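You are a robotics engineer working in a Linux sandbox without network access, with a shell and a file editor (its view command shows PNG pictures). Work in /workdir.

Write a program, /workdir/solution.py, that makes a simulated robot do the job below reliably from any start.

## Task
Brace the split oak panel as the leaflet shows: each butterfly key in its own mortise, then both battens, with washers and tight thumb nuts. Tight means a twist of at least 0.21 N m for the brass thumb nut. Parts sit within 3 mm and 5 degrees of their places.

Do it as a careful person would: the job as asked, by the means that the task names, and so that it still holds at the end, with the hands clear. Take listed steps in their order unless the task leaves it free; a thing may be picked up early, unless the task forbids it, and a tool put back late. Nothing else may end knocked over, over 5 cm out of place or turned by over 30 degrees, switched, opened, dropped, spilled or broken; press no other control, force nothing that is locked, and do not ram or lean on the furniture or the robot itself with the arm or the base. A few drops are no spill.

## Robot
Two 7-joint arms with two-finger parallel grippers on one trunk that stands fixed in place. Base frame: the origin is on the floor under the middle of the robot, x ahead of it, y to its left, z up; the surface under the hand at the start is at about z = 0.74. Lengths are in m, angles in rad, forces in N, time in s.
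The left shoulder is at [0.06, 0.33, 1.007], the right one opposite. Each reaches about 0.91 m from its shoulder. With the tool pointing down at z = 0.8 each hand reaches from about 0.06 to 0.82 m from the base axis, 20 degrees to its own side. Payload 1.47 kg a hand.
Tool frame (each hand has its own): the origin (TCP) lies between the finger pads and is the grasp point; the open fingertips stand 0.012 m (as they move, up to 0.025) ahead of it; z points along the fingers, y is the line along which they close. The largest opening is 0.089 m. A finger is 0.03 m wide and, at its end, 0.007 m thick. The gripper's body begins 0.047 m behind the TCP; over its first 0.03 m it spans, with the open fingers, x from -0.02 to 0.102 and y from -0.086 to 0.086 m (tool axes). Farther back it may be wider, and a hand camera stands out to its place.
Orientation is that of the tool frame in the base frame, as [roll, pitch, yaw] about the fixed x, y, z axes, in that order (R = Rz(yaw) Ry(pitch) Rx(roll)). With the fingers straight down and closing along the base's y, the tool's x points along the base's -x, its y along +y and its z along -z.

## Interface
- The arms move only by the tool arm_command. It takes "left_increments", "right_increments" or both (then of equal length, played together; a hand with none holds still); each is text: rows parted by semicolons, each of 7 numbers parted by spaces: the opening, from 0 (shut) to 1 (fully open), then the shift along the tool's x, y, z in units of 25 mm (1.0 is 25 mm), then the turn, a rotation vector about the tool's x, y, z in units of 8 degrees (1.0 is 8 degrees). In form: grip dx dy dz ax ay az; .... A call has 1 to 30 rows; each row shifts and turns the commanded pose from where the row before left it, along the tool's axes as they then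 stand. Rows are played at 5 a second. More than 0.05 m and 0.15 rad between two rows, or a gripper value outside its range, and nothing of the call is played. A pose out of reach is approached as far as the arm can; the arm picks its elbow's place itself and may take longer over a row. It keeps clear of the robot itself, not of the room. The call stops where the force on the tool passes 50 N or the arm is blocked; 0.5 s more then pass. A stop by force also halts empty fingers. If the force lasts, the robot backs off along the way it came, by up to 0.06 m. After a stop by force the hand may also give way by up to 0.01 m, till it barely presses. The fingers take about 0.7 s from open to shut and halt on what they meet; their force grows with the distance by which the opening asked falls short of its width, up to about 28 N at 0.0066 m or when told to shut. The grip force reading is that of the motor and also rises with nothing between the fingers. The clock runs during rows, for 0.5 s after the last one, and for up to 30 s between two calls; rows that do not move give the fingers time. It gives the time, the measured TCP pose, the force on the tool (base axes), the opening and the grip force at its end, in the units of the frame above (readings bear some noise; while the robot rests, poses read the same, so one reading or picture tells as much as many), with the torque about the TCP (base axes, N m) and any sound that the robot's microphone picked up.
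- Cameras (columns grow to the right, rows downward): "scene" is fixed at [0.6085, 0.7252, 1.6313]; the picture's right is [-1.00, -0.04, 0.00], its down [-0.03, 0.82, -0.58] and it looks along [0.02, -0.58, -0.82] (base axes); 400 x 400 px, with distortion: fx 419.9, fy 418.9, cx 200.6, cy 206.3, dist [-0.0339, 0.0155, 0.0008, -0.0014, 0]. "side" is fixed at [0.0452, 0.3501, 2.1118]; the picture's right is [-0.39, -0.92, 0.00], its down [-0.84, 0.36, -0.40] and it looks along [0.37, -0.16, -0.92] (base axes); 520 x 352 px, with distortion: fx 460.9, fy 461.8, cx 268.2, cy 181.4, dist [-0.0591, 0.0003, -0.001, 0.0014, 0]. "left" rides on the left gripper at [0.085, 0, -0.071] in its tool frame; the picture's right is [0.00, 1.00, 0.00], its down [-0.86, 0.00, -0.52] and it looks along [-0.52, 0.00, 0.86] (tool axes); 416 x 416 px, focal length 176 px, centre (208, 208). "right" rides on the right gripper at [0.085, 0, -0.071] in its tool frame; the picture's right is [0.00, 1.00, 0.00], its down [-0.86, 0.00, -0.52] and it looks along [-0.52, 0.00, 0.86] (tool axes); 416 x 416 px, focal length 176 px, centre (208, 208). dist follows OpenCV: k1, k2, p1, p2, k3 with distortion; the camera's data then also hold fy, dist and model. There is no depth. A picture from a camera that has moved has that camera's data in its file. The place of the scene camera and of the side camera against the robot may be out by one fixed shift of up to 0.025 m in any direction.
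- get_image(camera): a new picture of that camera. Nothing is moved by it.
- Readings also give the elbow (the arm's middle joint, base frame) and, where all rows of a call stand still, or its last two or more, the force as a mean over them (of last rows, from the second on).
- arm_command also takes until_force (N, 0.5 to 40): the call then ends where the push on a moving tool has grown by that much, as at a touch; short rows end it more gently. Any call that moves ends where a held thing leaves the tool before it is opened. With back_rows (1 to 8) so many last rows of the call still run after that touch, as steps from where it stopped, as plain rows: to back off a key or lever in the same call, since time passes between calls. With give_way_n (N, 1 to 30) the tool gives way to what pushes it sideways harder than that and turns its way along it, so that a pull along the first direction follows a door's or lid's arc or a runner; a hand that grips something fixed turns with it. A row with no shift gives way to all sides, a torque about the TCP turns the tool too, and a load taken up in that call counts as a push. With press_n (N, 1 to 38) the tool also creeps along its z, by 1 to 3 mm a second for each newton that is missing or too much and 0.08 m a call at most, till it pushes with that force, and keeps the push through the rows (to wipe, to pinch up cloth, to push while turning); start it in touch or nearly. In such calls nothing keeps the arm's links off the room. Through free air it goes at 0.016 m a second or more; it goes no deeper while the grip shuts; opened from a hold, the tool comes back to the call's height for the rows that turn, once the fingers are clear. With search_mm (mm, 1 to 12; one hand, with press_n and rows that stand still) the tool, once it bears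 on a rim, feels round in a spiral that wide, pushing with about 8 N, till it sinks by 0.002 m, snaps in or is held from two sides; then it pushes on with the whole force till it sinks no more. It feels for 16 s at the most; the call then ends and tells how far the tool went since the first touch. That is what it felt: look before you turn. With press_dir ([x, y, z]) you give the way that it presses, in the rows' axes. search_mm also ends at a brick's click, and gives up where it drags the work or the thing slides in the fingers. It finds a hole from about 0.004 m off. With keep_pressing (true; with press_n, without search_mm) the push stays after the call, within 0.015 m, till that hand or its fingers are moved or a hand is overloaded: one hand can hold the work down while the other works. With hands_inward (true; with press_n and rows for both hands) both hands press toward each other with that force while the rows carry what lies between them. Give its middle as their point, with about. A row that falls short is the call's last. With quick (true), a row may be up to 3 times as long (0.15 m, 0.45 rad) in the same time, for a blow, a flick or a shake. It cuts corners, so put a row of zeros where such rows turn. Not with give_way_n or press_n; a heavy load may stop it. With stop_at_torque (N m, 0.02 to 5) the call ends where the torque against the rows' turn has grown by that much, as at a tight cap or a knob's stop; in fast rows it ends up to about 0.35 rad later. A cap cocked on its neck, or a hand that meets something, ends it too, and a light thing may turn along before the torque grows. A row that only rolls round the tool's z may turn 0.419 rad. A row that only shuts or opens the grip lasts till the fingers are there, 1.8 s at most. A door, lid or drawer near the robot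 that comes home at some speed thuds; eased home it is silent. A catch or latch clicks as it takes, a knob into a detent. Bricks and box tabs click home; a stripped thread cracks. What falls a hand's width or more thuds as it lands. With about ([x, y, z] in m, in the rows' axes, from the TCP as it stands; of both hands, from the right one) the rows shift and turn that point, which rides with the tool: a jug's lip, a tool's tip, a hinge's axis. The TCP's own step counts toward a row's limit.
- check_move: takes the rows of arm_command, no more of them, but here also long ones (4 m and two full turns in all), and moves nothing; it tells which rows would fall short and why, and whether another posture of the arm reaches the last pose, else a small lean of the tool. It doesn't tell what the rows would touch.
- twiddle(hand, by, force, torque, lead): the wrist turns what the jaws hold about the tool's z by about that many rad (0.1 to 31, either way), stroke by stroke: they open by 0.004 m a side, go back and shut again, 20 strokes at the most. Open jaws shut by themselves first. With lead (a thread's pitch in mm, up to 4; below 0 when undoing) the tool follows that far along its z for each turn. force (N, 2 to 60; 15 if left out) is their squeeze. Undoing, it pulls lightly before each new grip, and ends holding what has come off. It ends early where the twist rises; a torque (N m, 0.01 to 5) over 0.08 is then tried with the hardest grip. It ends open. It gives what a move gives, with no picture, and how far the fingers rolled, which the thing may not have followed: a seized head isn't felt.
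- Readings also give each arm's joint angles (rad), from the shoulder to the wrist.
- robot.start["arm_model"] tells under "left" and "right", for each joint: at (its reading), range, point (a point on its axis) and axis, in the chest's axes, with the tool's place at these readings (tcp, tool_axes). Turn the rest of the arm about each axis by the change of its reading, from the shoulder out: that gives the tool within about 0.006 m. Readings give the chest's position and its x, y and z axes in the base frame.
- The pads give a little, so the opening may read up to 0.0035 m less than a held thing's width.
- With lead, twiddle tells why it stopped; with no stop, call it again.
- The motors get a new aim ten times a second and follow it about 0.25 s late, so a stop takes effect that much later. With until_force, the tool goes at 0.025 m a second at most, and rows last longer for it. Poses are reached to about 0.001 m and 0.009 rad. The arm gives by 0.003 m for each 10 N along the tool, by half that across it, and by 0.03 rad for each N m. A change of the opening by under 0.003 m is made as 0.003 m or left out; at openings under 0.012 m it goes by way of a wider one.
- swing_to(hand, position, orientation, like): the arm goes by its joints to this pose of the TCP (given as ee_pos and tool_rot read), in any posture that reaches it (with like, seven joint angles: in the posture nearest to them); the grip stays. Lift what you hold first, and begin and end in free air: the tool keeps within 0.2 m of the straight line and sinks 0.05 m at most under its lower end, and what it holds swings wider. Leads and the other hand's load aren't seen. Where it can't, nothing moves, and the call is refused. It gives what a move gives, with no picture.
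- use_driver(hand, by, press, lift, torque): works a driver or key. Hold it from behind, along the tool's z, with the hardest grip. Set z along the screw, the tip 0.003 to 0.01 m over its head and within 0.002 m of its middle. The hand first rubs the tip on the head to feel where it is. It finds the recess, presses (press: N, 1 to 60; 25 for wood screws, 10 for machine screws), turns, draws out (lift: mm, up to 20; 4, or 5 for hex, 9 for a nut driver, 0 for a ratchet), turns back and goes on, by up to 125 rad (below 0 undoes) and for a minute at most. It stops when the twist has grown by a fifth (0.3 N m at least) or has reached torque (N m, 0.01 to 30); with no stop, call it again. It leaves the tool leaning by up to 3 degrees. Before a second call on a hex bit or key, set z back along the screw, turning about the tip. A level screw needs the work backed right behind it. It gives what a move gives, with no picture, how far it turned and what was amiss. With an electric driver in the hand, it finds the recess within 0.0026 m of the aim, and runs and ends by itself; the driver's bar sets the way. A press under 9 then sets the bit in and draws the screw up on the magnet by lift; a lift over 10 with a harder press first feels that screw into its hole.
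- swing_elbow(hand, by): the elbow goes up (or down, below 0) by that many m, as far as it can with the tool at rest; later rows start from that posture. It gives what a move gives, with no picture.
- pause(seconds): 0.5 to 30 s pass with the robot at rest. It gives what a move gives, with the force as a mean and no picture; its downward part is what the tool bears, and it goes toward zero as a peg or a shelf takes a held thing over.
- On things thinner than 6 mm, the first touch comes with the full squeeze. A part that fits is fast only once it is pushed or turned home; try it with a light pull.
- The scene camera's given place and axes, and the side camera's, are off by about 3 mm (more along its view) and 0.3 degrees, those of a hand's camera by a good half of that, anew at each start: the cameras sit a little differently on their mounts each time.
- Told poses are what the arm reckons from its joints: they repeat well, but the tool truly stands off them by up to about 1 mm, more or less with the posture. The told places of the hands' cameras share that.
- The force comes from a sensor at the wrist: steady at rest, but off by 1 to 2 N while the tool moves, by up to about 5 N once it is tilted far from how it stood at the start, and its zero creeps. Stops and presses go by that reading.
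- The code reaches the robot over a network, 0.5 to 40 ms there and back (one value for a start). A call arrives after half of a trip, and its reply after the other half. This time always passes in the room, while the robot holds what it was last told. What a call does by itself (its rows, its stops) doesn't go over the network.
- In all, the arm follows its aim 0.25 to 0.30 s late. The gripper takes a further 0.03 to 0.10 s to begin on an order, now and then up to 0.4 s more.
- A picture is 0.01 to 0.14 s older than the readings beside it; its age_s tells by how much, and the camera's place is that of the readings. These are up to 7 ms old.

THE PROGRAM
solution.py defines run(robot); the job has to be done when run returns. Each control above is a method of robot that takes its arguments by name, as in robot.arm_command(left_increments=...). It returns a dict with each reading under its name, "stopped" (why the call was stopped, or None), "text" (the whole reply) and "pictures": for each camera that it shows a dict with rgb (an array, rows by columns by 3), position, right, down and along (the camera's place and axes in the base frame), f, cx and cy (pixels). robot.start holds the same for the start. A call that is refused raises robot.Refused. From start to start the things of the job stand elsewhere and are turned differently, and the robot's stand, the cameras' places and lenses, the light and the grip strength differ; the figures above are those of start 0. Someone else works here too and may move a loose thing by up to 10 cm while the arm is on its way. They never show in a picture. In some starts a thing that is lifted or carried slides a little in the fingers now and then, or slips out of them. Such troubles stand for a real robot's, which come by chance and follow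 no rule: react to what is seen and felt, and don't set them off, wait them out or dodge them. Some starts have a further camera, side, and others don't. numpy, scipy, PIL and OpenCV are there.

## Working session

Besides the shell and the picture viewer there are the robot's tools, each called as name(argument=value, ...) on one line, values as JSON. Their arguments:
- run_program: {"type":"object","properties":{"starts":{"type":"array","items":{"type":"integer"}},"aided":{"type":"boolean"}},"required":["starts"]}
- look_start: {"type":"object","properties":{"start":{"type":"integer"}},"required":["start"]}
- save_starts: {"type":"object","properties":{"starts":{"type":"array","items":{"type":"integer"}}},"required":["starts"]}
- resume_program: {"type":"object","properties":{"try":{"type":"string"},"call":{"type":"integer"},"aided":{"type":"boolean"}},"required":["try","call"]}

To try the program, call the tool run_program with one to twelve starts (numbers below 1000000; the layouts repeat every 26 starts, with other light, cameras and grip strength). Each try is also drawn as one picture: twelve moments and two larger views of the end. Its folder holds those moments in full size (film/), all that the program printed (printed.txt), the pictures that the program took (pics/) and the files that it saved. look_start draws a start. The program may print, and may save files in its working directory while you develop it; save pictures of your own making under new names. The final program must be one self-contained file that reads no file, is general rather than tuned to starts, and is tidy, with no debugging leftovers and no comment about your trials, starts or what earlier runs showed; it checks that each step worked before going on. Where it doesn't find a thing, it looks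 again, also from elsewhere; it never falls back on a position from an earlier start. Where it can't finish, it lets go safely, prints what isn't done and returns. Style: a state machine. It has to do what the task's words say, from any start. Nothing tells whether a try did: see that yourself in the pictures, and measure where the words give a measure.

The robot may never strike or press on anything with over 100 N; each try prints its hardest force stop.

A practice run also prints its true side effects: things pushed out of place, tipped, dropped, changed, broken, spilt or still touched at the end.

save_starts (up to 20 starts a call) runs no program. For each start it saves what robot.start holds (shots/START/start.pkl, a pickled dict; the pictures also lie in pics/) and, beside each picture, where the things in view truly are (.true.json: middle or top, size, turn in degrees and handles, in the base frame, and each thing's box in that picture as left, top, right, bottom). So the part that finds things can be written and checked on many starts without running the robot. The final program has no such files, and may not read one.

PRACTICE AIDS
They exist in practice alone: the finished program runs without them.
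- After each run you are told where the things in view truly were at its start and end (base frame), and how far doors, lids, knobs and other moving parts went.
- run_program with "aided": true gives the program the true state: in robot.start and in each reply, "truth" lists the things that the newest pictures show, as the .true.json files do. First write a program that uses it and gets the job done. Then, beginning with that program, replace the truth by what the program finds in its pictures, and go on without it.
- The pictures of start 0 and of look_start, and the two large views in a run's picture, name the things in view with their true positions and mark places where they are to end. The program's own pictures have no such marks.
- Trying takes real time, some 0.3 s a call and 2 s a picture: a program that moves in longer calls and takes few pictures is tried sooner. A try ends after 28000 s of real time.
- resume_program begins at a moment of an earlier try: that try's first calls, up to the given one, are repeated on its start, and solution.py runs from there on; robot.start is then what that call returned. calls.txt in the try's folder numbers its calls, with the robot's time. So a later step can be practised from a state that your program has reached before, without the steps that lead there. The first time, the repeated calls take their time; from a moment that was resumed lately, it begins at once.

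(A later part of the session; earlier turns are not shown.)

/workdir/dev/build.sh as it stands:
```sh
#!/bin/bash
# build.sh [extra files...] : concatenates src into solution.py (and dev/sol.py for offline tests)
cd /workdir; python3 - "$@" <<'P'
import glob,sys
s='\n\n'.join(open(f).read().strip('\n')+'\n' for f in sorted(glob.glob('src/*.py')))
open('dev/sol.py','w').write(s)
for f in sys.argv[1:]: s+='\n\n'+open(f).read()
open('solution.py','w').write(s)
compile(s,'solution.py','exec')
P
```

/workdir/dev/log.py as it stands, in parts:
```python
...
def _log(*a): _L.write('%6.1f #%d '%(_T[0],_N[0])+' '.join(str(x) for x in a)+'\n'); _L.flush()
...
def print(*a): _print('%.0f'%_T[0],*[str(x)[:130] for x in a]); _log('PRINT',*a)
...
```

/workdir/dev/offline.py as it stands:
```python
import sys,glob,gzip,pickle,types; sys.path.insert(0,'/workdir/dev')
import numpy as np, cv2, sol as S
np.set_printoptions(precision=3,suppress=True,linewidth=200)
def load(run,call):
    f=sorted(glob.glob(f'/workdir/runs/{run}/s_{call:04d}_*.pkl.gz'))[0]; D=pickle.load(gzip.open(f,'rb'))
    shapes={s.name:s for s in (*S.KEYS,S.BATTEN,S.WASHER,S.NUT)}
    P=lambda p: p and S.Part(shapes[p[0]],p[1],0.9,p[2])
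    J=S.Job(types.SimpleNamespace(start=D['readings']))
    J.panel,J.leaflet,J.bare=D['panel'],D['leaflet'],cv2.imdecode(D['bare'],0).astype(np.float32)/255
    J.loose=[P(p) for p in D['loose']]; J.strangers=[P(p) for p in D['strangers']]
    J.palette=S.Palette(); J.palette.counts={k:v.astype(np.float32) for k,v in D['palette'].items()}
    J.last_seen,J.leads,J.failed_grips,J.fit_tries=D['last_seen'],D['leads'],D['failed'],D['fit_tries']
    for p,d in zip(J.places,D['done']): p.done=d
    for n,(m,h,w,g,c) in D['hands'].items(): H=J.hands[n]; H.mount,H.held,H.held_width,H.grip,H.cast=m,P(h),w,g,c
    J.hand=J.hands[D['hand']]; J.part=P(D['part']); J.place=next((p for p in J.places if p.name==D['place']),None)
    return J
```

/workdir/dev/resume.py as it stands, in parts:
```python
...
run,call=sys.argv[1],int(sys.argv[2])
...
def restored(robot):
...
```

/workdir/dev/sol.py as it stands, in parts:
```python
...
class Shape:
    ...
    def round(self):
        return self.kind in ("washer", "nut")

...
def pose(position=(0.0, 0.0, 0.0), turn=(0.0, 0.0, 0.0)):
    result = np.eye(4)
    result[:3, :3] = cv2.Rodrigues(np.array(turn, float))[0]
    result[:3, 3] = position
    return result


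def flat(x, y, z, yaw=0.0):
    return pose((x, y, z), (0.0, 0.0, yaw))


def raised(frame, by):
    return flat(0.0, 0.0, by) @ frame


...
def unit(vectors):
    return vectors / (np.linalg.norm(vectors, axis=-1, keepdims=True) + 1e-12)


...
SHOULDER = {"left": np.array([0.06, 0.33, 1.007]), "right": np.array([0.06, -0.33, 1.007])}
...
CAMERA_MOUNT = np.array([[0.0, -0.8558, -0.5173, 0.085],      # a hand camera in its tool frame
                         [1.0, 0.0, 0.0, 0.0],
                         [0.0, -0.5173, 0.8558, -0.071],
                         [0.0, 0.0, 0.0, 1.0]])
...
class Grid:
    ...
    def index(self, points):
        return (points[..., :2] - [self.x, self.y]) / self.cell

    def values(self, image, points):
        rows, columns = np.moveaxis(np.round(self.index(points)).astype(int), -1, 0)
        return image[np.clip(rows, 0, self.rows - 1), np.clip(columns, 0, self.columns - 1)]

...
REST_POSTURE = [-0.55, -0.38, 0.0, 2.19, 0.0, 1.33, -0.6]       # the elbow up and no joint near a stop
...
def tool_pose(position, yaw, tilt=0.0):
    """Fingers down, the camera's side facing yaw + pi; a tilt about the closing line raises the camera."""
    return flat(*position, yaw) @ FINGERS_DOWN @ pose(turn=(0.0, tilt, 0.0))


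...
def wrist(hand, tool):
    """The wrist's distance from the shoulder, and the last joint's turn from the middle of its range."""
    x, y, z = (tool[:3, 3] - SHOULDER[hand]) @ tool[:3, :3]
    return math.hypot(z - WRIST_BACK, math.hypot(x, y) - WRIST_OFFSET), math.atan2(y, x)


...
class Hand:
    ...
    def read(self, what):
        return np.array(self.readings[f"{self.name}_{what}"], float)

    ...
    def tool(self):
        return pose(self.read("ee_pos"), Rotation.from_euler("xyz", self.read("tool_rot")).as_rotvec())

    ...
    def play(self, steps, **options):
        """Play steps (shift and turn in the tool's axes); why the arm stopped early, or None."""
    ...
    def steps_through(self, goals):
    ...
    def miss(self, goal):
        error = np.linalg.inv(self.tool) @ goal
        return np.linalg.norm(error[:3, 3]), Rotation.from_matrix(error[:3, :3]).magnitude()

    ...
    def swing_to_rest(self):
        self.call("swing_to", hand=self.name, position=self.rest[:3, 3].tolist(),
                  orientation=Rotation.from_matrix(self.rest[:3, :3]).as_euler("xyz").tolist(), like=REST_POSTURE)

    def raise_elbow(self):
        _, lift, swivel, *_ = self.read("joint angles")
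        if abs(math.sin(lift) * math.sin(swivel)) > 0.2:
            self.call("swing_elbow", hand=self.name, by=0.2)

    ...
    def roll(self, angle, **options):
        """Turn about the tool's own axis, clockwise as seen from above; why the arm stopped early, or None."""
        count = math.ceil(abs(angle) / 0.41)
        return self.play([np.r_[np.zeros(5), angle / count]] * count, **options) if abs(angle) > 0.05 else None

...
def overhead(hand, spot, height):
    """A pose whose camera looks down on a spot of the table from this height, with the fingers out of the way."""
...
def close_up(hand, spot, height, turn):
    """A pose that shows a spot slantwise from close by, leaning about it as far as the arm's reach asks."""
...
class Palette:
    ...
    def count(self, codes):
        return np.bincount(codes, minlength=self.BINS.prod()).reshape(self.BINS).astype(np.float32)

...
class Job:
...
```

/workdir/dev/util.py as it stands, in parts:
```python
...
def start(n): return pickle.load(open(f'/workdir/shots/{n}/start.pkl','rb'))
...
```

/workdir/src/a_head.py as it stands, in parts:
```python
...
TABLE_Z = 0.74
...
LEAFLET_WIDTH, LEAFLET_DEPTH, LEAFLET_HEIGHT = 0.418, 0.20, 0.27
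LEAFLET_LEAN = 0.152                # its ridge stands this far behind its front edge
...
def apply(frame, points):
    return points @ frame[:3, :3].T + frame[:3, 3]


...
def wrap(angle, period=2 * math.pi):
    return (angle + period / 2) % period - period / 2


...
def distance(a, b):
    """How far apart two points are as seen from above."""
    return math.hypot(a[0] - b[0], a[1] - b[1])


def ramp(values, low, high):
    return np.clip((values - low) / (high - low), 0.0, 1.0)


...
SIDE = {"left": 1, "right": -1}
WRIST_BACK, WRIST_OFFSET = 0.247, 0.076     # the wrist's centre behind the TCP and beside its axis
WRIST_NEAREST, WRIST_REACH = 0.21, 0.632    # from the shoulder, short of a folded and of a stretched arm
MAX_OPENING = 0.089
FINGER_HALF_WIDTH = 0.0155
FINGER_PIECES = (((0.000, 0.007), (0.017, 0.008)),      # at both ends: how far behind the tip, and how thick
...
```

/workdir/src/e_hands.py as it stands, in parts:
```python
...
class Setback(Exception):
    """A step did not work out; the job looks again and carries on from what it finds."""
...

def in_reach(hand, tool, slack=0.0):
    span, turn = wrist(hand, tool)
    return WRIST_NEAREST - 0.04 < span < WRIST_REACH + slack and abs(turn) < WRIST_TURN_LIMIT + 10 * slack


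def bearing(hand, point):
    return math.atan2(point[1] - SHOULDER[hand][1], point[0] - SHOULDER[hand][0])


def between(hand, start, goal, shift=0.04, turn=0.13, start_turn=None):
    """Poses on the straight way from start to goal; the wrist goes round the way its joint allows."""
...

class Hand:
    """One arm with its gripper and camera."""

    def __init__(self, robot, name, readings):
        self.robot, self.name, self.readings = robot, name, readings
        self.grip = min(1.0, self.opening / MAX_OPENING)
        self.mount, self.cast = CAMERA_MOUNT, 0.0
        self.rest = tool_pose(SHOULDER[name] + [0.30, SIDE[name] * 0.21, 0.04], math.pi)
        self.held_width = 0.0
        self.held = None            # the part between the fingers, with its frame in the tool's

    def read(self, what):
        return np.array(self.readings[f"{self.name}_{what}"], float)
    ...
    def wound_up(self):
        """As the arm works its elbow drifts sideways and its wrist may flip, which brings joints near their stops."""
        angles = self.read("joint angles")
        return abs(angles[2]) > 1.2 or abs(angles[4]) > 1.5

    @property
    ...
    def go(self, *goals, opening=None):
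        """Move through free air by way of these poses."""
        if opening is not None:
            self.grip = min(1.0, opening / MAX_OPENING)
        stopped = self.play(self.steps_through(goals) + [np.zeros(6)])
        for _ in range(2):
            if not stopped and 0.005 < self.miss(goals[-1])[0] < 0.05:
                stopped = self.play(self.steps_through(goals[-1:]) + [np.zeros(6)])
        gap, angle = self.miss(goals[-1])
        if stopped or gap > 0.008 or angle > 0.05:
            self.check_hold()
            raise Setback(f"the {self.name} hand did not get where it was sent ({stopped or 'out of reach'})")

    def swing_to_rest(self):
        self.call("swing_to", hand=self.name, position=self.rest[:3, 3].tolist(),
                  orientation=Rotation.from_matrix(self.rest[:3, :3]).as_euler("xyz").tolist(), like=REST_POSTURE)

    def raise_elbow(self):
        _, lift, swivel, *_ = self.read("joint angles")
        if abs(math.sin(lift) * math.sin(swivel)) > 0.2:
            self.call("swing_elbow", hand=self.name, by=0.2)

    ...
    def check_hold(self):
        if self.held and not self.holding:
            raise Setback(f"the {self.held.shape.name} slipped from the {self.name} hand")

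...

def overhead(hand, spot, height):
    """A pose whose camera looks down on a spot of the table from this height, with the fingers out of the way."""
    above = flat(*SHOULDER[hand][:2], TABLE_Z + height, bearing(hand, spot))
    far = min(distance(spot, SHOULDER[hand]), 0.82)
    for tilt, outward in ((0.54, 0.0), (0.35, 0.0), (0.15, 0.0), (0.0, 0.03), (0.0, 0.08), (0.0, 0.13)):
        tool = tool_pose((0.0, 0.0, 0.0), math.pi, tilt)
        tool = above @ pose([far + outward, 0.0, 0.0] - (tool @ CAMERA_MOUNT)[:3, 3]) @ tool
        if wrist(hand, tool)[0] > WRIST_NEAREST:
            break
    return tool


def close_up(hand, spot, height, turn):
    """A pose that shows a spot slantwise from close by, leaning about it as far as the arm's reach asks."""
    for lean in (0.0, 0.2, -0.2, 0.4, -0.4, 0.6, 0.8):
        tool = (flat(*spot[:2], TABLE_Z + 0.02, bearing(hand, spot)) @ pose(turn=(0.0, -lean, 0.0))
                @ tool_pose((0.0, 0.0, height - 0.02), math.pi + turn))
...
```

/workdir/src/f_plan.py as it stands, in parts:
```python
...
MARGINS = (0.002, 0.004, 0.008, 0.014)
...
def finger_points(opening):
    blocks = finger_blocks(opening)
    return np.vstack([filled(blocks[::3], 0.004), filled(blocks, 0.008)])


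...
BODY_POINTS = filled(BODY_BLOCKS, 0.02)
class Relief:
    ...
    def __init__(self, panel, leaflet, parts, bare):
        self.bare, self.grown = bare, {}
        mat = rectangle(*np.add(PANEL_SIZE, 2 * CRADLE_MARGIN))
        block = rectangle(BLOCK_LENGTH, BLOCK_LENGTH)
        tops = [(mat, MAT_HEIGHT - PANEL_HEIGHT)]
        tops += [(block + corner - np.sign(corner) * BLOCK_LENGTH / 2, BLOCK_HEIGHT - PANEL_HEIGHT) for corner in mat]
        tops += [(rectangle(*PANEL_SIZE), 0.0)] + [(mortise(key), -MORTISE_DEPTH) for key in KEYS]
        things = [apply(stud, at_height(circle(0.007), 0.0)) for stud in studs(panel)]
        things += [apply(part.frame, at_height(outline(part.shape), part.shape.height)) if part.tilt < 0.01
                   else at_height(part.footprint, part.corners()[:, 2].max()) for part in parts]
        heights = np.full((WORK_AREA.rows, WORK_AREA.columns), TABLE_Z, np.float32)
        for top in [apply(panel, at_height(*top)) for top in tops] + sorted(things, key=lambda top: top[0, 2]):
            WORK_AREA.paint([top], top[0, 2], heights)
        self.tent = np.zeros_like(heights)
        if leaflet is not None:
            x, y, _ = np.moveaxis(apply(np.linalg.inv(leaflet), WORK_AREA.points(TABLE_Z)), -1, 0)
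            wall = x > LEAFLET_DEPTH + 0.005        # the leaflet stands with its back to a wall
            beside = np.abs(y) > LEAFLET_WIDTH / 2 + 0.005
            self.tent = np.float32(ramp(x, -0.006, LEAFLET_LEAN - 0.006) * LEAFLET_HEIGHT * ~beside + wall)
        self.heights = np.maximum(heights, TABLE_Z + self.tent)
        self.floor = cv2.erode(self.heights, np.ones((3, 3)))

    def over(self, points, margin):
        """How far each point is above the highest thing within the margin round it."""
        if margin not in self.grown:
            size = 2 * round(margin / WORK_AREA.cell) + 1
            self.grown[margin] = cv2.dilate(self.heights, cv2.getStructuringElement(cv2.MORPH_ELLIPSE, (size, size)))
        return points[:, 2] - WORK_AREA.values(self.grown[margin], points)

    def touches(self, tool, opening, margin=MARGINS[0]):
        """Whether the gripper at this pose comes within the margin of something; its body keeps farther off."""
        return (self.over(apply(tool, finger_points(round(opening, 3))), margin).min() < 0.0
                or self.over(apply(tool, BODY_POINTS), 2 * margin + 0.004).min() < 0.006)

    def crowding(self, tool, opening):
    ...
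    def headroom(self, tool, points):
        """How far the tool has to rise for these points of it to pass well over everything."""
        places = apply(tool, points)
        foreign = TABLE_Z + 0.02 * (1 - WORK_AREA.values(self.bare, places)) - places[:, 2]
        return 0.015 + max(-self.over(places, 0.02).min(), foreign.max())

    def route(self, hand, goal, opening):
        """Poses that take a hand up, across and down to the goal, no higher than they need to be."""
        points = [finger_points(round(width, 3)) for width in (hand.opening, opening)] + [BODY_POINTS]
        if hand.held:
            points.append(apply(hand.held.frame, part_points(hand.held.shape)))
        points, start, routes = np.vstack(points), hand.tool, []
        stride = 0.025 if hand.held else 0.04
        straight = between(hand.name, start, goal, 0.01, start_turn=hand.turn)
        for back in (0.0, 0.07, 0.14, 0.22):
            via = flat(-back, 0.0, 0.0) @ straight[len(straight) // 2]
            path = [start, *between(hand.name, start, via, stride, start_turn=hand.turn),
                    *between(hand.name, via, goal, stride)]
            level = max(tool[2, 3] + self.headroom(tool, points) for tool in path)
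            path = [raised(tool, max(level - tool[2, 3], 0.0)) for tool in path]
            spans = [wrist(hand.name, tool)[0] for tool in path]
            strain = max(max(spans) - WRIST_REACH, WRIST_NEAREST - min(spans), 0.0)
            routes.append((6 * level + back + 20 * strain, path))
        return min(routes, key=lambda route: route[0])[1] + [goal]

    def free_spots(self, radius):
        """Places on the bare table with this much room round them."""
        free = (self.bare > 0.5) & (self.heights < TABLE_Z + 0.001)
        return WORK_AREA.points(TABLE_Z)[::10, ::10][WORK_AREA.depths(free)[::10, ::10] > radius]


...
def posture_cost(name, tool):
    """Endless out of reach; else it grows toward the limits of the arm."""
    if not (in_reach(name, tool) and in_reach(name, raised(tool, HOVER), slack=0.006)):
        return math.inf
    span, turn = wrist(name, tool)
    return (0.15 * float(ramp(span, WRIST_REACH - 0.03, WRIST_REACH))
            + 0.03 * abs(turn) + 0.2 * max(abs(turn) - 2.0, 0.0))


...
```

```bash
cd /workdir && cat > dev/x_rows.py <<'E'
def _rows(hand,goals,tag):
    _log(tag)
    for step in hand.steps_through(goals):
        t=hand.readings['t']; hand.play([step]); T=hand.tool
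        _log('  R',(T[:3,3]*1000).round(),'span %.3f'%wrist(hand.name,T)[0],hand.read('joint angles').round(2).tolist(),'%.1fs'%(hand.readings['t']-t-.5))
def run(robot):
    J=Job(robot); _JOB[0]=J
    for h in J.hands.values(): h.swing_to_rest()
    h=J.hands['left']
    _rows(h,[overhead('left',(.36,-.02),0.19)],'to overhead')
    h.raise_elbow()
    _rows(h,[tool_pose((.3586,-.0212,.90),-2.619)],'to hover')
    h.raise_elbow()
E
dev/build.sh dev/log.py dev/x_rows.py
```

```text
(no output)
```

run_program(starts=[106], aided=true)

```text
start 106: the program ran to its end; ended at 31 s after 30 calls; force stops 0; side effects: none; picture: runs/022_start106/film.png
truly, at the start (base frame, m): small butterfly key middle [0.644, -0.117, 0.751], turned -114.0 degrees; large butterfly key middle [0.603, 0.437, 0.751], turned 97.0 degrees; medium butterfly key middle [0.375, 0.35, 0.751], turned 51.0 degrees; extra large butterfly key middle [0.513, -0.173, 0.751], turned -109.0 degrees; pale batten middle [0.566, 0.37, 0.749], turned -87.0 degrees; pale batten middle [0.714, 0.149, 0.749], turned 15.0 degrees; thick white washer middle [0.404, 0.081, 0.744], turned 173.0 degrees; thick white washer middle [0.424, 0.463, 0.744], turned -80.0 degrees; thick white washer middle [0.741, -0.181, 0.744], turned -46.0 degrees; thick white washer middle [0.702, -0.1, 0.744], turned -36.0 degrees; brass thumb nut middle [0.701, 0.334, 0.748], turned -85.0 degrees; brass thumb nut middle [0.789, 0.373, 0.748], turned 8.0 degrees; brass thumb nut middle [0.716, -0.022, 0.748], turned 28.0 degrees; brass thumb nut middle [0.502, -0.11, 0.748], turned -70.0 degrees; gilt capital middle [0.444, -0.288, 0.748], turned -90.0 degrees; gilt capital middle [0.384, -0.288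, 0.748], turned -90.0 degrees
truly, at the end (base frame, m): small butterfly key middle [0.644, -0.117, 0.751], turned -114.0 degrees; large butterfly key middle [0.603, 0.437, 0.751], turned 97.0 degrees; medium butterfly key middle [0.375, 0.35, 0.751], turned 51.0 degrees; extra large butterfly key middle [0.513, -0.173, 0.751], turned -109.0 degrees; pale batten middle [0.566, 0.37, 0.749], turned -87.0 degrees; pale batten middle [0.714, 0.149, 0.749], turned 15.0 degrees; thick white washer middle [0.404, 0.081, 0.744], turned 173.0 degrees; thick white washer middle [0.424, 0.463, 0.744], turned -80.0 degrees; thick white washer middle [0.741, -0.181, 0.744], turned -46.0 degrees; thick white washer middle [0.702, -0.1, 0.744], turned -36.0 degrees; brass thumb nut middle [0.701, 0.334, 0.748], turned -85.0 degrees; brass thumb nut middle [0.789, 0.373, 0.748], turned 8.0 degrees; brass thumb nut middle [0.716, -0.022, 0.748], turned 28.0 degrees; brass thumb nut middle [0.502, -0.11, 0.748], turned -70.0 degrees; gilt gable middle [0.349, -0.55, 0.767], turned -90.0 degrees; split oak panel middle [0.564, 0.125, 0.776], turned -90.0 degrees
```

```bash
cd /workdir && cut -c8-170 runs/022_start106/log.txt
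```

```text
#1     SWING l swing_to [1.07, -0.43, -0.4, 2.08, -0.16, 1.47, -2.42] -> [-0.55, -0.39, -0.05, 2.19, -0.02, 1.33, -0.59] tool moved [  7.  402.5  40. ] None 2.8s
#2     SWING r swing_to [1.44, -0.5, -0.85, 2.08, -0.38, 1.42, -2.42] -> [-0.55, -0.38, -0.05, 2.19, -0.02, 1.34, -0.6] tool moved [  63.8 -352.7    7.3] None 3.0s
#2 to overhead
#3   R [ 358.  504. 1032.] span 0.381 [-0.51, -0.46, -0.03, 2.3, 0.02, 1.3, -0.6] 0.3s
#4   R [ 357.  469. 1018.] span 0.356 [-0.47, -0.53, -0.01, 2.39, 0.06, 1.26, -0.61] 0.3s
#5   R [ 355.  433. 1003.] span 0.330 [-0.42, -0.6, 0.01, 2.48, 0.11, 1.23, -0.62] 0.3s
#6   R [354. 398. 987.] span 0.306 [-0.36, -0.65, 0.04, 2.57, 0.17, 1.18, -0.63] 0.3s
#7   R [352. 362. 974.] span 0.282 [-0.32, -0.71, 0.09, 2.65, 0.24, 1.13, -0.64] 0.2s
#8   R [350. 327. 959.] span 0.260 [-0.26, -0.75, 0.13, 2.72, 0.3, 1.07, -0.63] 0.3s
#9   R [349. 292. 944.] span 0.240 [-0.18, -0.78, 0.17, 2.79, 0.38, 1.0, -0.63] 0.3s
#10   R [347. 256. 929.] span 0.221 [-0.09, -0.78, 0.22, 2.85, 0.45, 0.91, -0.62] 0.3s
#11   R [346. 220. 915.] span 0.207 [0.01, -0.77, 0.28, 2.89, 0.54, 0.8, -0.62] 0.3s
#12   R [344. 185. 899.] span 0.197 [0.11, -0.7, 0.33, 2.92, 0.63, 0.67, -0.62] 0.2s
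#13   R [343. 150. 885.] span 0.194 [0.18, -0.61, 0.42, 2.91, 0.73, 0.52, -0.64] 0.3s
#14   R [341. 114. 871.] span 0.194 [0.28, -0.48, 0.47, 2.9, 0.83, 0.35, -0.67] 0.3s
#15   R [340.  80. 855.] span 0.201 [0.4, -0.31, 0.49, 2.86, 0.95, 0.16, -0.76] 0.3s
#16   R [338.  43. 841.] span 0.214 [0.58, -0.13, 0.44, 2.77, 1.19, -0.03, -0.97] 0.4s
#17   R [336.   9. 826.] span 0.232 [1.01, 0.08, 0.04, 2.45, 2.26, -0.12, -2.1] 1.7s
#17 to hover
#18   R [339.   6. 832.] span 0.243 [0.27, 0.15, 0.78, 2.37, 2.33, -0.24, -2.11] 1.3s
#19   R [340.   3. 838.] span 0.256 [0.16, 0.21, 0.88, 2.28, 2.45, -0.35, -2.17] 0.3s
#20   R [342.   1. 845.] span 0.269 [0.13, 0.26, 0.91, 2.2, 2.52, -0.44, -2.14] 0.2s
#21   R [344.  -2. 851.] span 0.284 [0.15, 0.31, 0.9, 2.13, 2.56, -0.53, -2.09] 0.3s
#22   R [345.  -4. 857.] span 0.296 [0.16, 0.35, 0.89, 2.06, 2.59, -0.6, -2.03] 0.4s
#23   R [348.  -7. 863.] span 0.313 [0.2, 0.39, 0.86, 1.98, 2.61, -0.69, -1.94] 0.3s
#24   R [350.  -9. 870.] span 0.329 [0.26, 0.42, 0.8, 1.9, 2.67, -0.76, -1.9] 0.3s
#25   R [352. -12. 876.] span 0.345 [0.3, 0.46, 0.77, 1.83, 2.68, -0.84, -1.81] 0.3s
#26   R [353. -14. 882.] span 0.361 [0.34, 0.49, 0.74, 1.76, 2.7, -0.92, -1.72] 0.2s
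#27   R [355. -16. 888.] span 0.377 [0.37, 0.53, 0.72, 1.68, 2.71, -0.99, -1.62] 0.3s
#28   R [356. -19. 894.] span 0.392 [0.41, 0.57, 0.69, 1.6, 2.72, -1.07, -1.52] 0.5s
#29   R [358. -22. 900.] span 0.410 [0.45, 0.62, 0.66, 1.51, 2.74, -1.15, -1.43] 0.2s
#30     SWING l swing_elbow [0.45, 0.62, 0.66, 1.51, 2.74, -1.15, -1.43] -> [0.6, 0.57, 0.41, 1.5, 2.9, -1.12, -1.56] tool moved [ 0.3 -0.1  0.3] None 1.1s
```

```bash
cd /workdir && cat > dev/x_unflip.py <<'E'
def _swing(h,T,like):
    try:
        h.call("swing_to",hand=h.name,position=T[:3,3].tolist(),orientation=Rotation.from_matrix(T[:3,:3]).as_euler("xyz").tolist(),like=list(like)); return True
    except Setback as e: return False
def run(robot):
    J,s=restored(robot); h=J.hand; flipped=h.read('joint angles').tolist(); R=h.rest; P=R[:3,3]
    C={'rest':R,'low':raised(R,-0.10),'high':raised(R,0.10),'tilt.5':tool_pose(P+[.1,.05,0],math.pi+.6,.5),'tilt1':tool_pose(P+[.2,.1,0],math.pi+.6,1.0),
       'out':flat(.1,.05,0)@R,'in':flat(-.06,-.04,0)@R,'mid':flat(0,-.2,0)@R,'yaw+':tool_pose(P,math.pi+1.0),'yaw-':tool_pose(P,math.pi-1.0)}
    for n,T in C.items():
        ok=_swing(h,T,REST_POSTURE); _log('TRY',n,ok,h.read('joint angles').round(2).tolist(),h.opening)
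        if ok and not _swing(h,R,flipped):
            _log('no way back'); 
            if not any(_swing(h,U,REST_POSTURE) and _swing(h,R,flipped) for U in C.values()): break
E
python3 dev/resume.py 021_start106 148 recover dev/x_unflip.py
```

```text
/workdir/runs/021_start106/s_0148_recover.pkl.gz
```

resume_program(try="021_start106", call=148, aided=true)

```text
start 106: the program ran to its end; ended at 259 s after 10 calls; force stops 0; side effects: cr key0 is still touched; picture: runs/023_start106/film.png
truly, at the start (base frame, m): small butterfly key middle [0.644, -0.117, 0.751], turned -114.0 degrees; large butterfly key middle [0.603, 0.437, 0.751], turned 97.0 degrees; medium butterfly key middle [0.375, 0.35, 0.751], turned 51.0 degrees; extra large butterfly key middle [0.513, -0.173, 0.751], turned -109.0 degrees; pale batten middle [0.566, 0.37, 0.749], turned -87.0 degrees; pale batten middle [0.714, 0.149, 0.749], turned 15.0 degrees; thick white washer middle [0.404, 0.081, 0.744], turned 173.0 degrees; thick white washer middle [0.424, 0.463, 0.744], turned -80.0 degrees; thick white washer middle [0.741, -0.181, 0.744], turned -46.0 degrees; thick white washer middle [0.702, -0.1, 0.744], turned -36.0 degrees; brass thumb nut middle [0.701, 0.334, 0.748], turned -85.0 degrees; brass thumb nut middle [0.789, 0.373, 0.748], turned 8.0 degrees; brass thumb nut middle [0.716, -0.022, 0.748], turned 28.0 degrees; brass thumb nut middle [0.502, -0.11, 0.748], turned -70.0 degrees; gilt capital middle [0.444, -0.288, 0.748], turned -90.0 degrees; gilt capital middle [0.384, -0.288, 0.748], turned -90.0 degrees
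truly, at the end (base frame, m): small butterfly key middle [0.359, 0.54, 1.023], turned -180.0 degrees; large butterfly key middle [0.563, 0.154, 0.772], turned -89.0 degrees; medium butterfly key middle [0.563, 0.096, 0.772], turned -90.0 degrees; extra large butterfly key middle [0.564, -0.012, 0.772], turned -90.0 degrees; pale batten middle [0.566, 0.37, 0.749], turned -87.0 degrees; pale batten middle [0.714, 0.149, 0.749], turned 15.0 degrees; thick white washer middle [0.404, 0.081, 0.744], turned 173.0 degrees; thick white washer middle [0.424, 0.463, 0.744], turned -80.0 degrees; thick white washer middle [0.741, -0.181, 0.744], turned -46.0 degrees; thick white washer middle [0.702, -0.1, 0.744], turned -36.0 degrees; brass thumb nut middle [0.701, 0.334, 0.748], turned -85.0 degrees; brass thumb nut middle [0.789, 0.373, 0.748], turned 8.0 degrees; brass thumb nut middle [0.716, -0.022, 0.748], turned 28.0 degrees; brass thumb nut middle [0.502, -0.11, 0.748], turned -70.0 degrees; gilt gable middle [0.349, -0.55, 0.767], turned -90.0 degrees; red column middle [0.414, -0.41, 0.79], turned -90.0 degrees
```

```bash
cd /workdir && cut -c1-190 runs/023_start106/log.txt
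```

```text
   0.0 #148 TRY rest False [-1.69, 0.7, 1.73, 1.71, 2.46, -1.56, -3.05] 0.0419
   0.0 #148 TRY low False [-1.69, 0.7, 1.73, 1.71, 2.46, -1.56, -3.05] 0.0419
   0.0 #148 TRY high False [-1.69, 0.7, 1.73, 1.71, 2.46, -1.56, -3.05] 0.0419
   0.0 #148 TRY tilt.5 False [-1.69, 0.7, 1.73, 1.71, 2.46, -1.56, -3.05] 0.0419
   0.0 #148 TRY tilt1 False [-1.69, 0.7, 1.73, 1.71, 2.46, -1.56, -3.05] 0.0419
   0.0 #148 TRY out False [-1.69, 0.7, 1.73, 1.71, 2.46, -1.56, -3.05] 0.0419
   0.0 #148 TRY in False [-1.69, 0.7, 1.73, 1.71, 2.46, -1.56, -3.05] 0.0419
   0.0 #148 TRY mid False [-1.69, 0.7, 1.73, 1.71, 2.46, -1.56, -3.05] 0.0419
   0.0 #148 TRY yaw+ False [-1.69, 0.7, 1.73, 1.71, 2.46, -1.56, -3.05] 0.0419
   0.0 #148 TRY yaw- False [-1.69, 0.7, 1.73, 1.71, 2.46, -1.56, -3.05] 0.0419
```

```bash
cd /workdir && cat > dev/x_unflip.py <<'E'
def _swing(h,T,like):
    try:
        h.call("swing_to",hand=h.name,position=T[:3,3].tolist(),orientation=Rotation.from_matrix(T[:3,:3]).as_euler("xyz").tolist(),**({'like':list(like)} if like else {})); return True
    except Setback as e: _log('   ',str(e)[:200]); return False
def run(robot):
    J,s=restored(robot); h=J.hand; flipped=h.read('joint angles').tolist(); R=h.rest; P=R[:3,3]
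    A=lambda: h.read('joint angles').round(2).tolist()
    _log('same posture',_swing(h,flat(.03,0,0)@R,flipped),A())
    _log('no like',_swing(h,flat(.03,-.03,0)@R,None),A())
    def rows(T):
        h.play(h.steps_through([T])+[np.zeros(6)]); h.call('swing_elbow',hand=h.name,by=.3); _log('  moved',h.tool[:3,3]*1000,'miss %.3f %.2f'%h.miss(T),A())
    _log('rest',_swing(h,R,REST_POSTURE),A())
    h.roll(-1.5); h.call('swing_elbow',hand=h.name,by=.3); _log('rolled',A())
    if _swing(h,R,REST_POSTURE): return _log('OK after roll',A())
    for tilt in (0.4,0.8,1.2):
        T=pose(h.tool[:3,3]+[.05,.03,0],0.4*np.array([math.sin(.6),-math.cos(.6),0]))@pose(-h.tool[:3,3])@h.tool
        rows(T)
        if _swing(h,R,REST_POSTURE): return _log('OK after tilt',tilt,A())
        if _swing(h,h.tool,REST_POSTURE): return _log('OK in place after tilt',tilt,A())
E
python3 dev/resume.py 021_start106 148 recover dev/x_unflip.py
```

```text
/workdir/runs/021_start106/s_0148_recover.pkl.gz
```

resume_program(try="021_start106", call=148, aided=true)

```text
start 106: the program ran to its end; ended at 272 s after 18 calls; force stops 0; side effects: cr key0 is still touched; picture: runs/024_start106/film.png
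truly, at the start (base frame, m): small butterfly key middle [0.644, -0.117, 0.751], turned -114.0 degrees; large butterfly key middle [0.603, 0.437, 0.751], turned 97.0 degrees; medium butterfly key middle [0.375, 0.35, 0.751], turned 51.0 degrees; extra large butterfly key middle [0.513, -0.173, 0.751], turned -109.0 degrees; pale batten middle [0.566, 0.37, 0.749], turned -87.0 degrees; pale batten middle [0.714, 0.149, 0.749], turned 15.0 degrees; thick white washer middle [0.404, 0.081, 0.744], turned 173.0 degrees; thick white washer middle [0.424, 0.463, 0.744], turned -80.0 degrees; thick white washer middle [0.741, -0.181, 0.744], turned -46.0 degrees; thick white washer middle [0.702, -0.1, 0.744], turned -36.0 degrees; brass thumb nut middle [0.701, 0.334, 0.748], turned -85.0 degrees; brass thumb nut middle [0.789, 0.373, 0.748], turned 8.0 degrees; brass thumb nut middle [0.716, -0.022, 0.748], turned 28.0 degrees; brass thumb nut middle [0.502, -0.11, 0.748], turned -70.0 degrees; gilt capital middle [0.444, -0.288, 0.748], turned -90.0 degrees; gilt capital middle [0.384, -0.288, 0.748], turned -90.0 degrees
truly, at the end (base frame, m): small butterfly key middle [0.559, 0.612, 1.038], turned -72.0 degrees; large butterfly key middle [0.563, 0.154, 0.772], turned -89.0 degrees; medium butterfly key middle [0.563, 0.096, 0.772], turned -90.0 degrees; extra large butterfly key middle [0.564, -0.012, 0.772], turned -90.0 degrees; pale batten middle [0.566, 0.37, 0.749], turned -87.0 degrees; pale batten middle [0.714, 0.149, 0.749], turned 15.0 degrees; thick white washer middle [0.404, 0.081, 0.744], turned 173.0 degrees; thick white washer middle [0.424, 0.463, 0.744], turned -80.0 degrees; thick white washer middle [0.741, -0.181, 0.744], turned -46.0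 degrees; thick white washer middle [0.702, -0.1, 0.744], turned -36.0 degrees; brass thumb nut middle [0.701, 0.334, 0.748], turned -85.0 degrees; brass thumb nut middle [0.789, 0.373, 0.748], turned 8.0 degrees; brass thumb nut middle [0.716, -0.022, 0.748], turned 28.0 degrees; brass thumb nut middle [0.502, -0.11, 0.748], turned -70.0 degrees; gilt gable middle [0.349, -0.55, 0.767], turned -90.0 degrees; red column middle [0.414, -0.41, 0.79], turned -90.0 degrees
```

```bash
cd /workdir && cut -c1-200 $(ls -d runs/*_start106 | tail -1)/log.txt
```

```text
 260.0 #149     SWING l swing_to [-1.69, 0.7, 1.73, 1.71, 2.46, -1.56, -3.05] -> [-1.52, 0.72, 1.63, 1.6, 2.42, -1.59, -3.03] tool moved [30.5 -0.1  0.2] None 1.0s
 260.0 #149 same posture True [-1.52, 0.72, 1.63, 1.6, 2.42, -1.59, -3.03]
 260.9 #150     SWING l swing_to [-1.52, 0.72, 1.63, 1.6, 2.42, -1.59, -3.03] -> [-1.53, 0.72, 1.7, 1.68, 2.43, -1.58, -2.93] tool moved [-1.2 29.1  0.4] None 0.9s
 260.9 #150 no like True [-1.53, 0.72, 1.7, 1.68, 2.43, -1.58, -2.93]
 260.9 #150     swing_to was refused: it found no way there; nothing moved
 260.9 #150 rest False [-1.53, 0.72, 1.7, 1.68, 2.43, -1.58, -2.93]
 263.4 #152     SWING l swing_elbow [-1.5, 0.42, 1.36, 1.63, 2.73, -1.43, -1.73] -> [-1.44, 0.34, 1.23, 1.62, 2.81, -1.41, -1.82] tool moved [-0.2 -0.2  0.2] None 1.0s
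 263.4 #152 rolled [-1.44, 0.34, 1.23, 1.62, 2.81, -1.41, -1.82]
 263.4 #152     swing_to was refused: it found no way there; nothing moved
 265.9 #154     SWING l swing_elbow [-1.76, 0.07, 1.36, 1.77, 2.97, -0.97, -1.99] -> [-1.75, 0.07, 1.35, 1.77, 2.97, -0.98, -1.99] tool moved [-0.1  0.  -0.1] None 0.9s
 265.9 #154   moved [ 439.3  540.5 1046.7] miss 0.001 0.01 [-1.75, 0.07, 1.35, 1.77, 2.97, -0.98, -1.99]
 265.9 #154     swing_to was refused: it found no way there; nothing moved
 265.9 #154     swing_to was refused: it found no way there; nothing moved
 269.3 #156     SWING l swing_elbow [-2.16, 0.36, 2.07, 2.11, 2.05, -0.7, -1.12] -> [-2.31, 0.27, 2.15, 2.09, 2.2, -0.62, -1.24] tool moved [ 0.3 -0.3  0.2] None 1.0s
 269.3 #156   moved [ 489.7  569.9 1047.2] miss 0.001 0.00 [-2.31, 0.27, 2.15, 2.09, 2.2, -0.62, -1.24]
 269.3 #156     swing_to was refused: it found no way there; nothing moved
 269.3 #156     swing_to was refused: it found no way there; nothing moved
 271.9 #158     SWING l swing_elbow [-2.4, 0.11, 2.07, 2.56, 0.49, -0.64, 0.51] -> [-2.4, 0.11, 2.07, 2.56, 0.5, -0.64, 0.51] tool moved [0.3 0.2 0.1] None 0.9s
 271.9 #158   moved [ 539.4  599.8 1047.4] miss 0.000 0.01 [-2.4, 0.11, 2.07, 2.56, 0.5, -0.64, 0.51]
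 271.9 #158     swing_to was refused: it found no way there; nothing moved
 271.9 #158     swing_to was refused: it found no way there; nothing moved
```

```bash
cd /workdir; for r in "021_start108 945 1000" "019_start38 205 250" "017_start9 360 412"; do dev/lg $r 200 | grep "SWING\|grip\|landing\|PRINT" | sed 's/tool moved.*//' ; echo; done; cat > dev/t_bend.py <<'E'
from offline import *
import math
def bend(hand,tool):
    reach,axis=tool[:3,3]-S.SHOULDER[hand],tool[:3,2]
    c=reach-S.WRIST_BACK*axis-S.WRIST_OFFSET*S.unit(reach-(reach@axis)*axis)
    span=np.linalg.norm(c)
    dip=math.atan2(-c[2],math.hypot(*c[:2]))+math.acos(np.clip((span**2+.351**2-.298**2)/(2*span*.351),-1,1))+.222
    out=S.unit(c*[1,1,0])
    return math.asin(np.clip(axis@(-math.sin(dip)*out-math.cos(dip)*S.UP),-1,1)),math.hypot(*c[:2])
if __name__=='__main__':
    R=[]
    for f in glob.glob('/workdir/runs/0[12][179]_*/s_*.gz')[::3]:
        r=pickle.load(gzip.open(f))['readings']
        for h in('left','right'):
            T=S.pose(r[h+'_ee_pos'],S.Rotation.from_euler('xyz',r[h+'_tool_rot']).as_rotvec()); j=r[h+'_joint angles']
            if abs(j[4])<1.5: R.append((bend(h,T)[0],math.asin(math.sin(j[5])*math.cos(j[4]))))
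    R=np.array(R); e=R[:,0]-R[:,1]; print(len(R),np.percentile(e,[1,10,50,90,99]),np.percentile(R[:,1],[0,1,10,50]))
    for d in (.3,.35,.4,.46,.55,.65,.75,.82):
        sp=S.SHOULDER['left'][:2]+[d,0]
        print(d,'overhead',[np.round(bend('left',S.overhead('left',sp,h)),2).tolist() for h in (.19,.26)],'close',[round(bend('left',S.close_up('left',sp,.11,t))[0],2) for t in (.75,2.2)])
E
cd dev; python3 t_bend.py
```

```text
 953.2 #606     SWING l swing_elbow [-0.52, 1.22, 0.84, 1.35, 0.15, 0.01, -1.13] -> [-0.24, 1.06, 0.45, 1.22, 1.21, 0.21, -1.83] 
 958.9 #612   grip thumb nut [867.1 281.5 748. ] tilt 0 yaw 0 sc 0.84 l w28 t1.00 r-0.00 skew0.00 u-12 d8.0 o18 c2.48 STAGE
 958.9 #612   landing lean [-0.0, 1.0, 0.0] thumb nut [360. 140. 748.] tilt 0 yaw -60 sc 0.00
 979.7 #619     SWING l swing_to [-0.85, -0.39, 0.19, 2.19, 0.08, 1.34, -0.69] -> [-0.55, -0.38, -0.05, 2.19, -0.02, 1.34, -0.6] 
 993.9 #629   grip thumb nut [360.2 140.5 748. ] tilt 0 yaw 0 sc 0.00 r w28 t0.00 r0.00 skew0.00 u0 d6.5 o18 c0.03 thumb nut on the far stud of the first batten

 213.2 #128     SWING r swing_elbow [0.1, 1.08, 0.24, 1.39, -0.28, -0.29, -0.03] -> [0.1, 1.08, 0.24, 1.39, -0.28, -0.29, -0.03] 
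 220.1 #135   grip small key [835.  -75.3 751. ] tilt 0 yaw 26 sc 0.88 r w18 t1.00 r-0.00 skew0.00 u-7 d8.0 o21 c2.20 STAGE
 220.1 #135   landing lean [0.0, 1.0, 0.0] small key [360. 140. 751.] tilt 0 yaw 60 sc 0.00
 242.7 #141     SWING r swing_to [-0.12, 0.16, -0.56, 1.65, -3.05, -1.36, 2.44] -> [-0.52, -0.39, -0.08, 2.19, -0.03, 1.33, -0.59] 
 247.1 #143     SWING l swing_elbow [0.0, -0.5, 0.6, 2.77, 0.38, 0.82, -0.29] -> [0.13, -0.47, 0.47, 2.78, 0.29, 0.8, -0.22] 

 361.0 #218   grip medium key [880.3 413.2 751. ] tilt 0 yaw -59 sc 0.59 l w53 t0.60 r-0.00 skew0.25 u-7 d9.7 o15 c3.01 STAGE
 361.0 #218 PRINT pick: the left hand did not get where it was sent (out of reach)
 368.5 #220     SWING l swing_elbow [0.22, 1.16, -0.58, 1.28, -0.45, -0.2, 1.02] -> [0.06, 1.13, -0.41, 1.07, -1.43, -0.06, 1.83] 
 376.2 #225   grip medium key [880.3 413.2 751. ] tilt 0 yaw -59 sc 0.59 l w53 t1.00 r-0.00 skew0.25 u-7 d10.5 o10 c3.88 STAGE
 376.2 #225   landing lean [-0.0, 1.0, 0.0] medium key [660.  440.  751.1] tilt 0 yaw -90 sc 0.00
 383.0 #227     SWING l swing_elbow [-1.28, 1.0, 1.02, 2.03, -2.93, 0.37, 2.01] -> [-1.16, 0.87, 0.92, 2.02, -3.06, 0.35, 2.28] 
 392.8 #234     SWING l swing_elbow [-0.72, 0.76, 0.7, 1.56, -0.55, 1.03, 0.41] -> [-0.54, 0.68, 0.45, 1.58, -0.34, 0.97, 0.29] 
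 399.2 #240   grip medium key [659.6 440.5 751. ] tilt 0 yaw 105 sc 0.00 l w53 t0.00 r0.00 skew0.00 u0 d2.0 o18 c0.04 medium key
 403.7 #242 PRINT fit: INJECTED drop of medium key

625 [-0.034 -0.005  0.001  0.006  0.047] [-1.248 -0.195 -0.073  1.329]
0.3 overhead [[0.78, 0.22], [1.14, 0.17]] close [0.74, 0.74]
0.35 overhead [[0.78, 0.22], [0.91, 0.16]] close [0.71, 0.71]
0.4 overhead [[0.53, 0.21], [0.49, 0.19]] close [0.72, 0.72]
0.46 overhead [[-0.23, 0.23], [0.07, 0.23]] close [0.76, 0.76]
0.55 overhead [[-0.13, 0.32], [0.09, 0.32]] close [0.87, 0.87]
0.65 overhead [[0.02, 0.42], [0.19, 0.42]] close [1.08, 1.08]
0.75 overhead [[0.21, 0.52], [0.35, 0.52]] close [0.95, 0.95]
0.82 overhead [[0.41, 0.59], [0.53, 0.59]] close [0.26, 0.26]
```

```bash
cd /workdir && python3 - <<'E'
def sub(p,a,b):
    s=open(p).read(); assert s.count(a)==1,(p,a); open(p,'w').write(s.replace(a,b))
A,H,P,J='src/a_head.py','src/e_hands.py','src/f_plan.py','src/g_job.py'
sub(A,'''WRIST_BACK, WRIST_OFFSET =''','''UPPER_ARM, FOREARM, FOREARM_KINK = 0.298, 0.351, 0.222      # the forearm's axis dips under its line by this angle
WRIST_BACK, WRIST_OFFSET =''')
sub(A,'''MAX_OPENING = 0.089
''','''LEAST_BEND = 0.35                           # a straighter wrist is apt to flip over
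MAX_OPENING = 0.089
''')
sub(H,'''def in_reach(hand, tool, slack=0.0):
''','''def wrist_bend(hand, tool):
    """How far the tool points below the forearm's axis, with the elbow up."""
    way, axis = tool[:3, 3] - SHOULDER[hand], tool[:3, 2]
    centre = way - WRIST_BACK * axis - WRIST_OFFSET * unit(way - (way @ axis) * axis)
    span, outward = np.linalg.norm(centre), math.hypot(*centre[:2])
    cosine = (span ** 2 + FOREARM ** 2 - UPPER_ARM ** 2) / (2 * span * FOREARM)
    dip = math.atan2(-centre[2], outward) + math.acos(min(cosine, 1.0)) + FOREARM_KINK
    return math.asin(np.clip(-math.sin(dip) * (axis[:2] @ centre[:2]) / outward - math.cos(dip) * axis[2], -1, 1))


def strain(hand, tool):
    """Nothing for a pose that suits the arm; else about how far it is from one."""
    span = wrist(hand, tool)[0]
    return (max(span - WRIST_REACH + 0.01, WRIST_NEAREST - span, 0.0)
            + 0.04 * max(LEAST_BEND - wrist_bend(hand, tool), 0.0))


def in_reach(hand, tool, slack=0.0):
''')
sub(H,'''        self.held = None            # the part between the fingers, with its frame in the tool's
''','''        self.held = None            # the part between the fingers, with its frame in the tool's
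        self.stalled = False        # whether the arm has fallen short of a pose since it was last at rest
''')
sub(H,'''        return abs(angles[2]) > 1.2 or abs(angles[4]) > 1.5
''','''        return self.stalled or abs(angles[2]) > 1.2 or abs(angles[4]) > 1.5
''')
sub(H,'''            self.check_hold()
            raise Setback(f"the {self.name} hand did not get''','''            self.stalled |= not stopped
            self.check_hold()
            raise Setback(f"the {self.name} hand did not get''')
sub(H,'''.as_euler("xyz").tolist(), like=REST_POSTURE)
''','''.as_euler("xyz").tolist(), like=REST_POSTURE)
        self.stalled = False
''')
sub(H,'''        _, lift, swivel, *_ = self.read("joint angles")
        if abs(math.sin(lift) * math.sin(swivel)) > 0.2:
''','''        _, lift, swivel, _, _, bend, _ = self.read("joint angles")
        if abs(math.sin(lift) * math.sin(swivel)) > 0.2 and bend > LEAST_BEND:
''')
s=open(H).read(); s=s[:s.index('def overhead(')]+'''def overhead(hand, spot, height):
    """A pose whose camera looks down on a spot of the table from this height, with the fingers out of the way."""
    above = flat(*SHOULDER[hand][:2], TABLE_Z + height, bearing(hand, spot))
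    far, tools = min(distance(spot, SHOULDER[hand]), 0.82), []
    for tilt, outward in ((0.54, 0.0), (0.4, 0.0), (0.27, 0.0), (0.15, 0.0), (0.0, 0.03), (0.0, 0.08), (0.0, 0.13)):
        tool = tool_pose((0.0, 0.0, 0.0), math.pi, tilt)
        tools.append(above @ pose([far + outward, 0.0, 0.0] - (tool @ CAMERA_MOUNT)[:3, 3]) @ tool)
    return min(tools, key=lambda tool: strain(hand, tool))


def close_up(hand, spot, height, turn):
    """A pose that shows a spot slantwise from close by, leaning about it as far as the arm's reach asks."""
    return min((flat(*spot[:2], TABLE_Z + 0.02, bearing(hand, spot)) @ pose(turn=(0.0, -lean, 0.0))
                @ tool_pose((0.0, 0.0, height - 0.02), math.pi + turn)
                for lean in (0.0, 0.2, -0.2, 0.4, -0.4, 0.6, 0.8)), key=lambda tool: strain(hand, tool))
'''; open(H,'w').write(s)

sub(P,'''        self.bare, self.grown = bare, {}
''','''        self.bare, self.grown = bare, {}
        self.wall = None if leaflet is None else leaflet @ flat(LEAFLET_DEPTH + 0.005, 0.0, 0.0)    # right behind it
''')
sub(P,'''            wall = x > LEAFLET_DEPTH + 0.005        # the leaflet stands with its back to a wall
            beside = np.abs(y) > LEAFLET_WIDTH / 2 + 0.005
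            self.tent = np.float32(ramp(x, -0.006, LEAFLET_LEAN - 0.006) * LEAFLET_HEIGHT * ~beside + wall)
''','''            slope = ramp(x, -0.006, LEAFLET_LEAN - 0.006) * LEAFLET_HEIGHT * (np.abs(y) < LEAFLET_WIDTH / 2 + 0.005)
            self.tent = np.float32(slope + 0.02 * (x > LEAFLET_DEPTH + 0.005))      # with the foot of the wall
''')
sub(P,'''    def touches(self, tool, opening, margin=MARGINS[0]):
        """Whether the gripper at this pose comes within the margin of something; its body keeps farther off."""
        return (self.over(apply(tool, finger_points(round(opening, 3))), margin).min() < 0.0
                or self.over(apply(tool, BODY_POINTS), 2 * margin + 0.004).min() < 0.006)
''','''    def off_wall(self, points):
        """How far the nearest of these points is from the wall."""
        return math.inf if self.wall is None else np.min((self.wall[:3, 3] - points) @ self.wall[:3, 0])

    def touches(self, tool, opening, margin=MARGINS[0]):
        """Whether the gripper at this pose comes within the margin of something; its body keeps farther off."""
        for points, aside, above in ((finger_points(round(opening, 3)), margin, 0.0),
                                     (BODY_POINTS, 2 * margin + 0.004, 0.006)):
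            points = apply(tool, points)
            if self.over(points, aside).min() < above or self.off_wall(points) < aside:
                return True
        return False
''')
s=open(P).read(); a=s.index('        points, start, routes = np.vstack'); b=s.index('    def free_spots')
s=s[:a]+'''        points, start, routes = np.vstack(points), hand.tool, []
        straight = between(hand.name, start, goal, 0.01, start_turn=hand.turn)
        detours = [(back, [flat(-back, 0.0, 0.0) @ straight[len(straight) // 2]]) for back in (0.0, 0.07, 0.14, 0.22)]
        for back in (0.05, 0.10, 0.17):         # draw back, turn in the open and go in again
            line = max(start[0, 3], goal[0, 3]) - back
            detours.append((2 * back, [flat(min(line - end[0, 3], 0.0), 0.0, 0.0) @ end for end in (start, goal)]))
        for price, vias in detours:
            path = [start, *through(hand.name, start, [*vias, goal], hand.turn, 0.025 if hand.held else 0.04)]
            level = max(tool[2, 3] + self.headroom(tool, points) for tool in path)
            path = [raised(tool, max(level - tool[2, 3], 0.0)) for tool in path]
            price += 100 * max(0.015 - min(self.off_wall(apply(tool, points)) for tool in path), 0.0)
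            routes.append((price + 6 * level + 20 * max(strain(hand.name, tool) for tool in path), path))
        return min(routes, key=lambda route: route[0])[1] + [goal]

'''+s[b:]; open(P,'w').write(s)
sub(P,'''            + 0.03 * abs(turn) + 0.2 * max(abs(turn) - 2.0, 0.0))
''','''            + 0.6 * float(ramp(wrist_bend(name, tool), LEAST_BEND, 0.0))
            + 0.03 * abs(turn) + 0.2 * max(abs(turn) - 2.0, 0.0))
''')
sub(H,'''class Hand:
''','''def through(hand, start, goals, start_turn, shift=0.04):
    """Poses on the way from start through these goals; the wrist's turn at the start is known from its reading."""
    poses = [start]
    for goal in goals:
        turn = wrist(hand, poses[-1])[1]
        start_turn += wrap(turn - start_turn)
        poses += between(hand, poses[-1], goal, shift, start_turn=start_turn)
        start_turn = wrist(hand, goal)[1]
    return poses[1:]


class Hand:
''')
E
grep -n "start_turn" src/*.py
```

```text
src/e_hands.py:57:def between(hand, start, goal, shift=0.04, turn=0.13, start_turn=None):
src/e_hands.py:60:    start_turn = wrist(hand, start)[1] if start_turn is None else start_turn
src/e_hands.py:61:    expected = wrist(hand, goal)[1] - start_turn + bearing(hand, goal[:3, 3]) - bearing(hand, start[:3, 3])
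src/e_hands.py:71:def through(hand, start, goals, start_turn, shift=0.04):
src/e_hands.py:76:        start_turn += wrap(turn - start_turn)
src/e_hands.py:77:        poses += between(hand, poses[-1], goal, shift, start_turn=start_turn)
src/e_hands.py:78:        start_turn = wrist(hand, goal)[1]
src/e_hands.py:149:            for there in between(self.name, here, goal, start_turn=turn):
src/f_plan.py:100:        straight = between(hand.name, start, goal, 0.01, start_turn=hand.turn)
```

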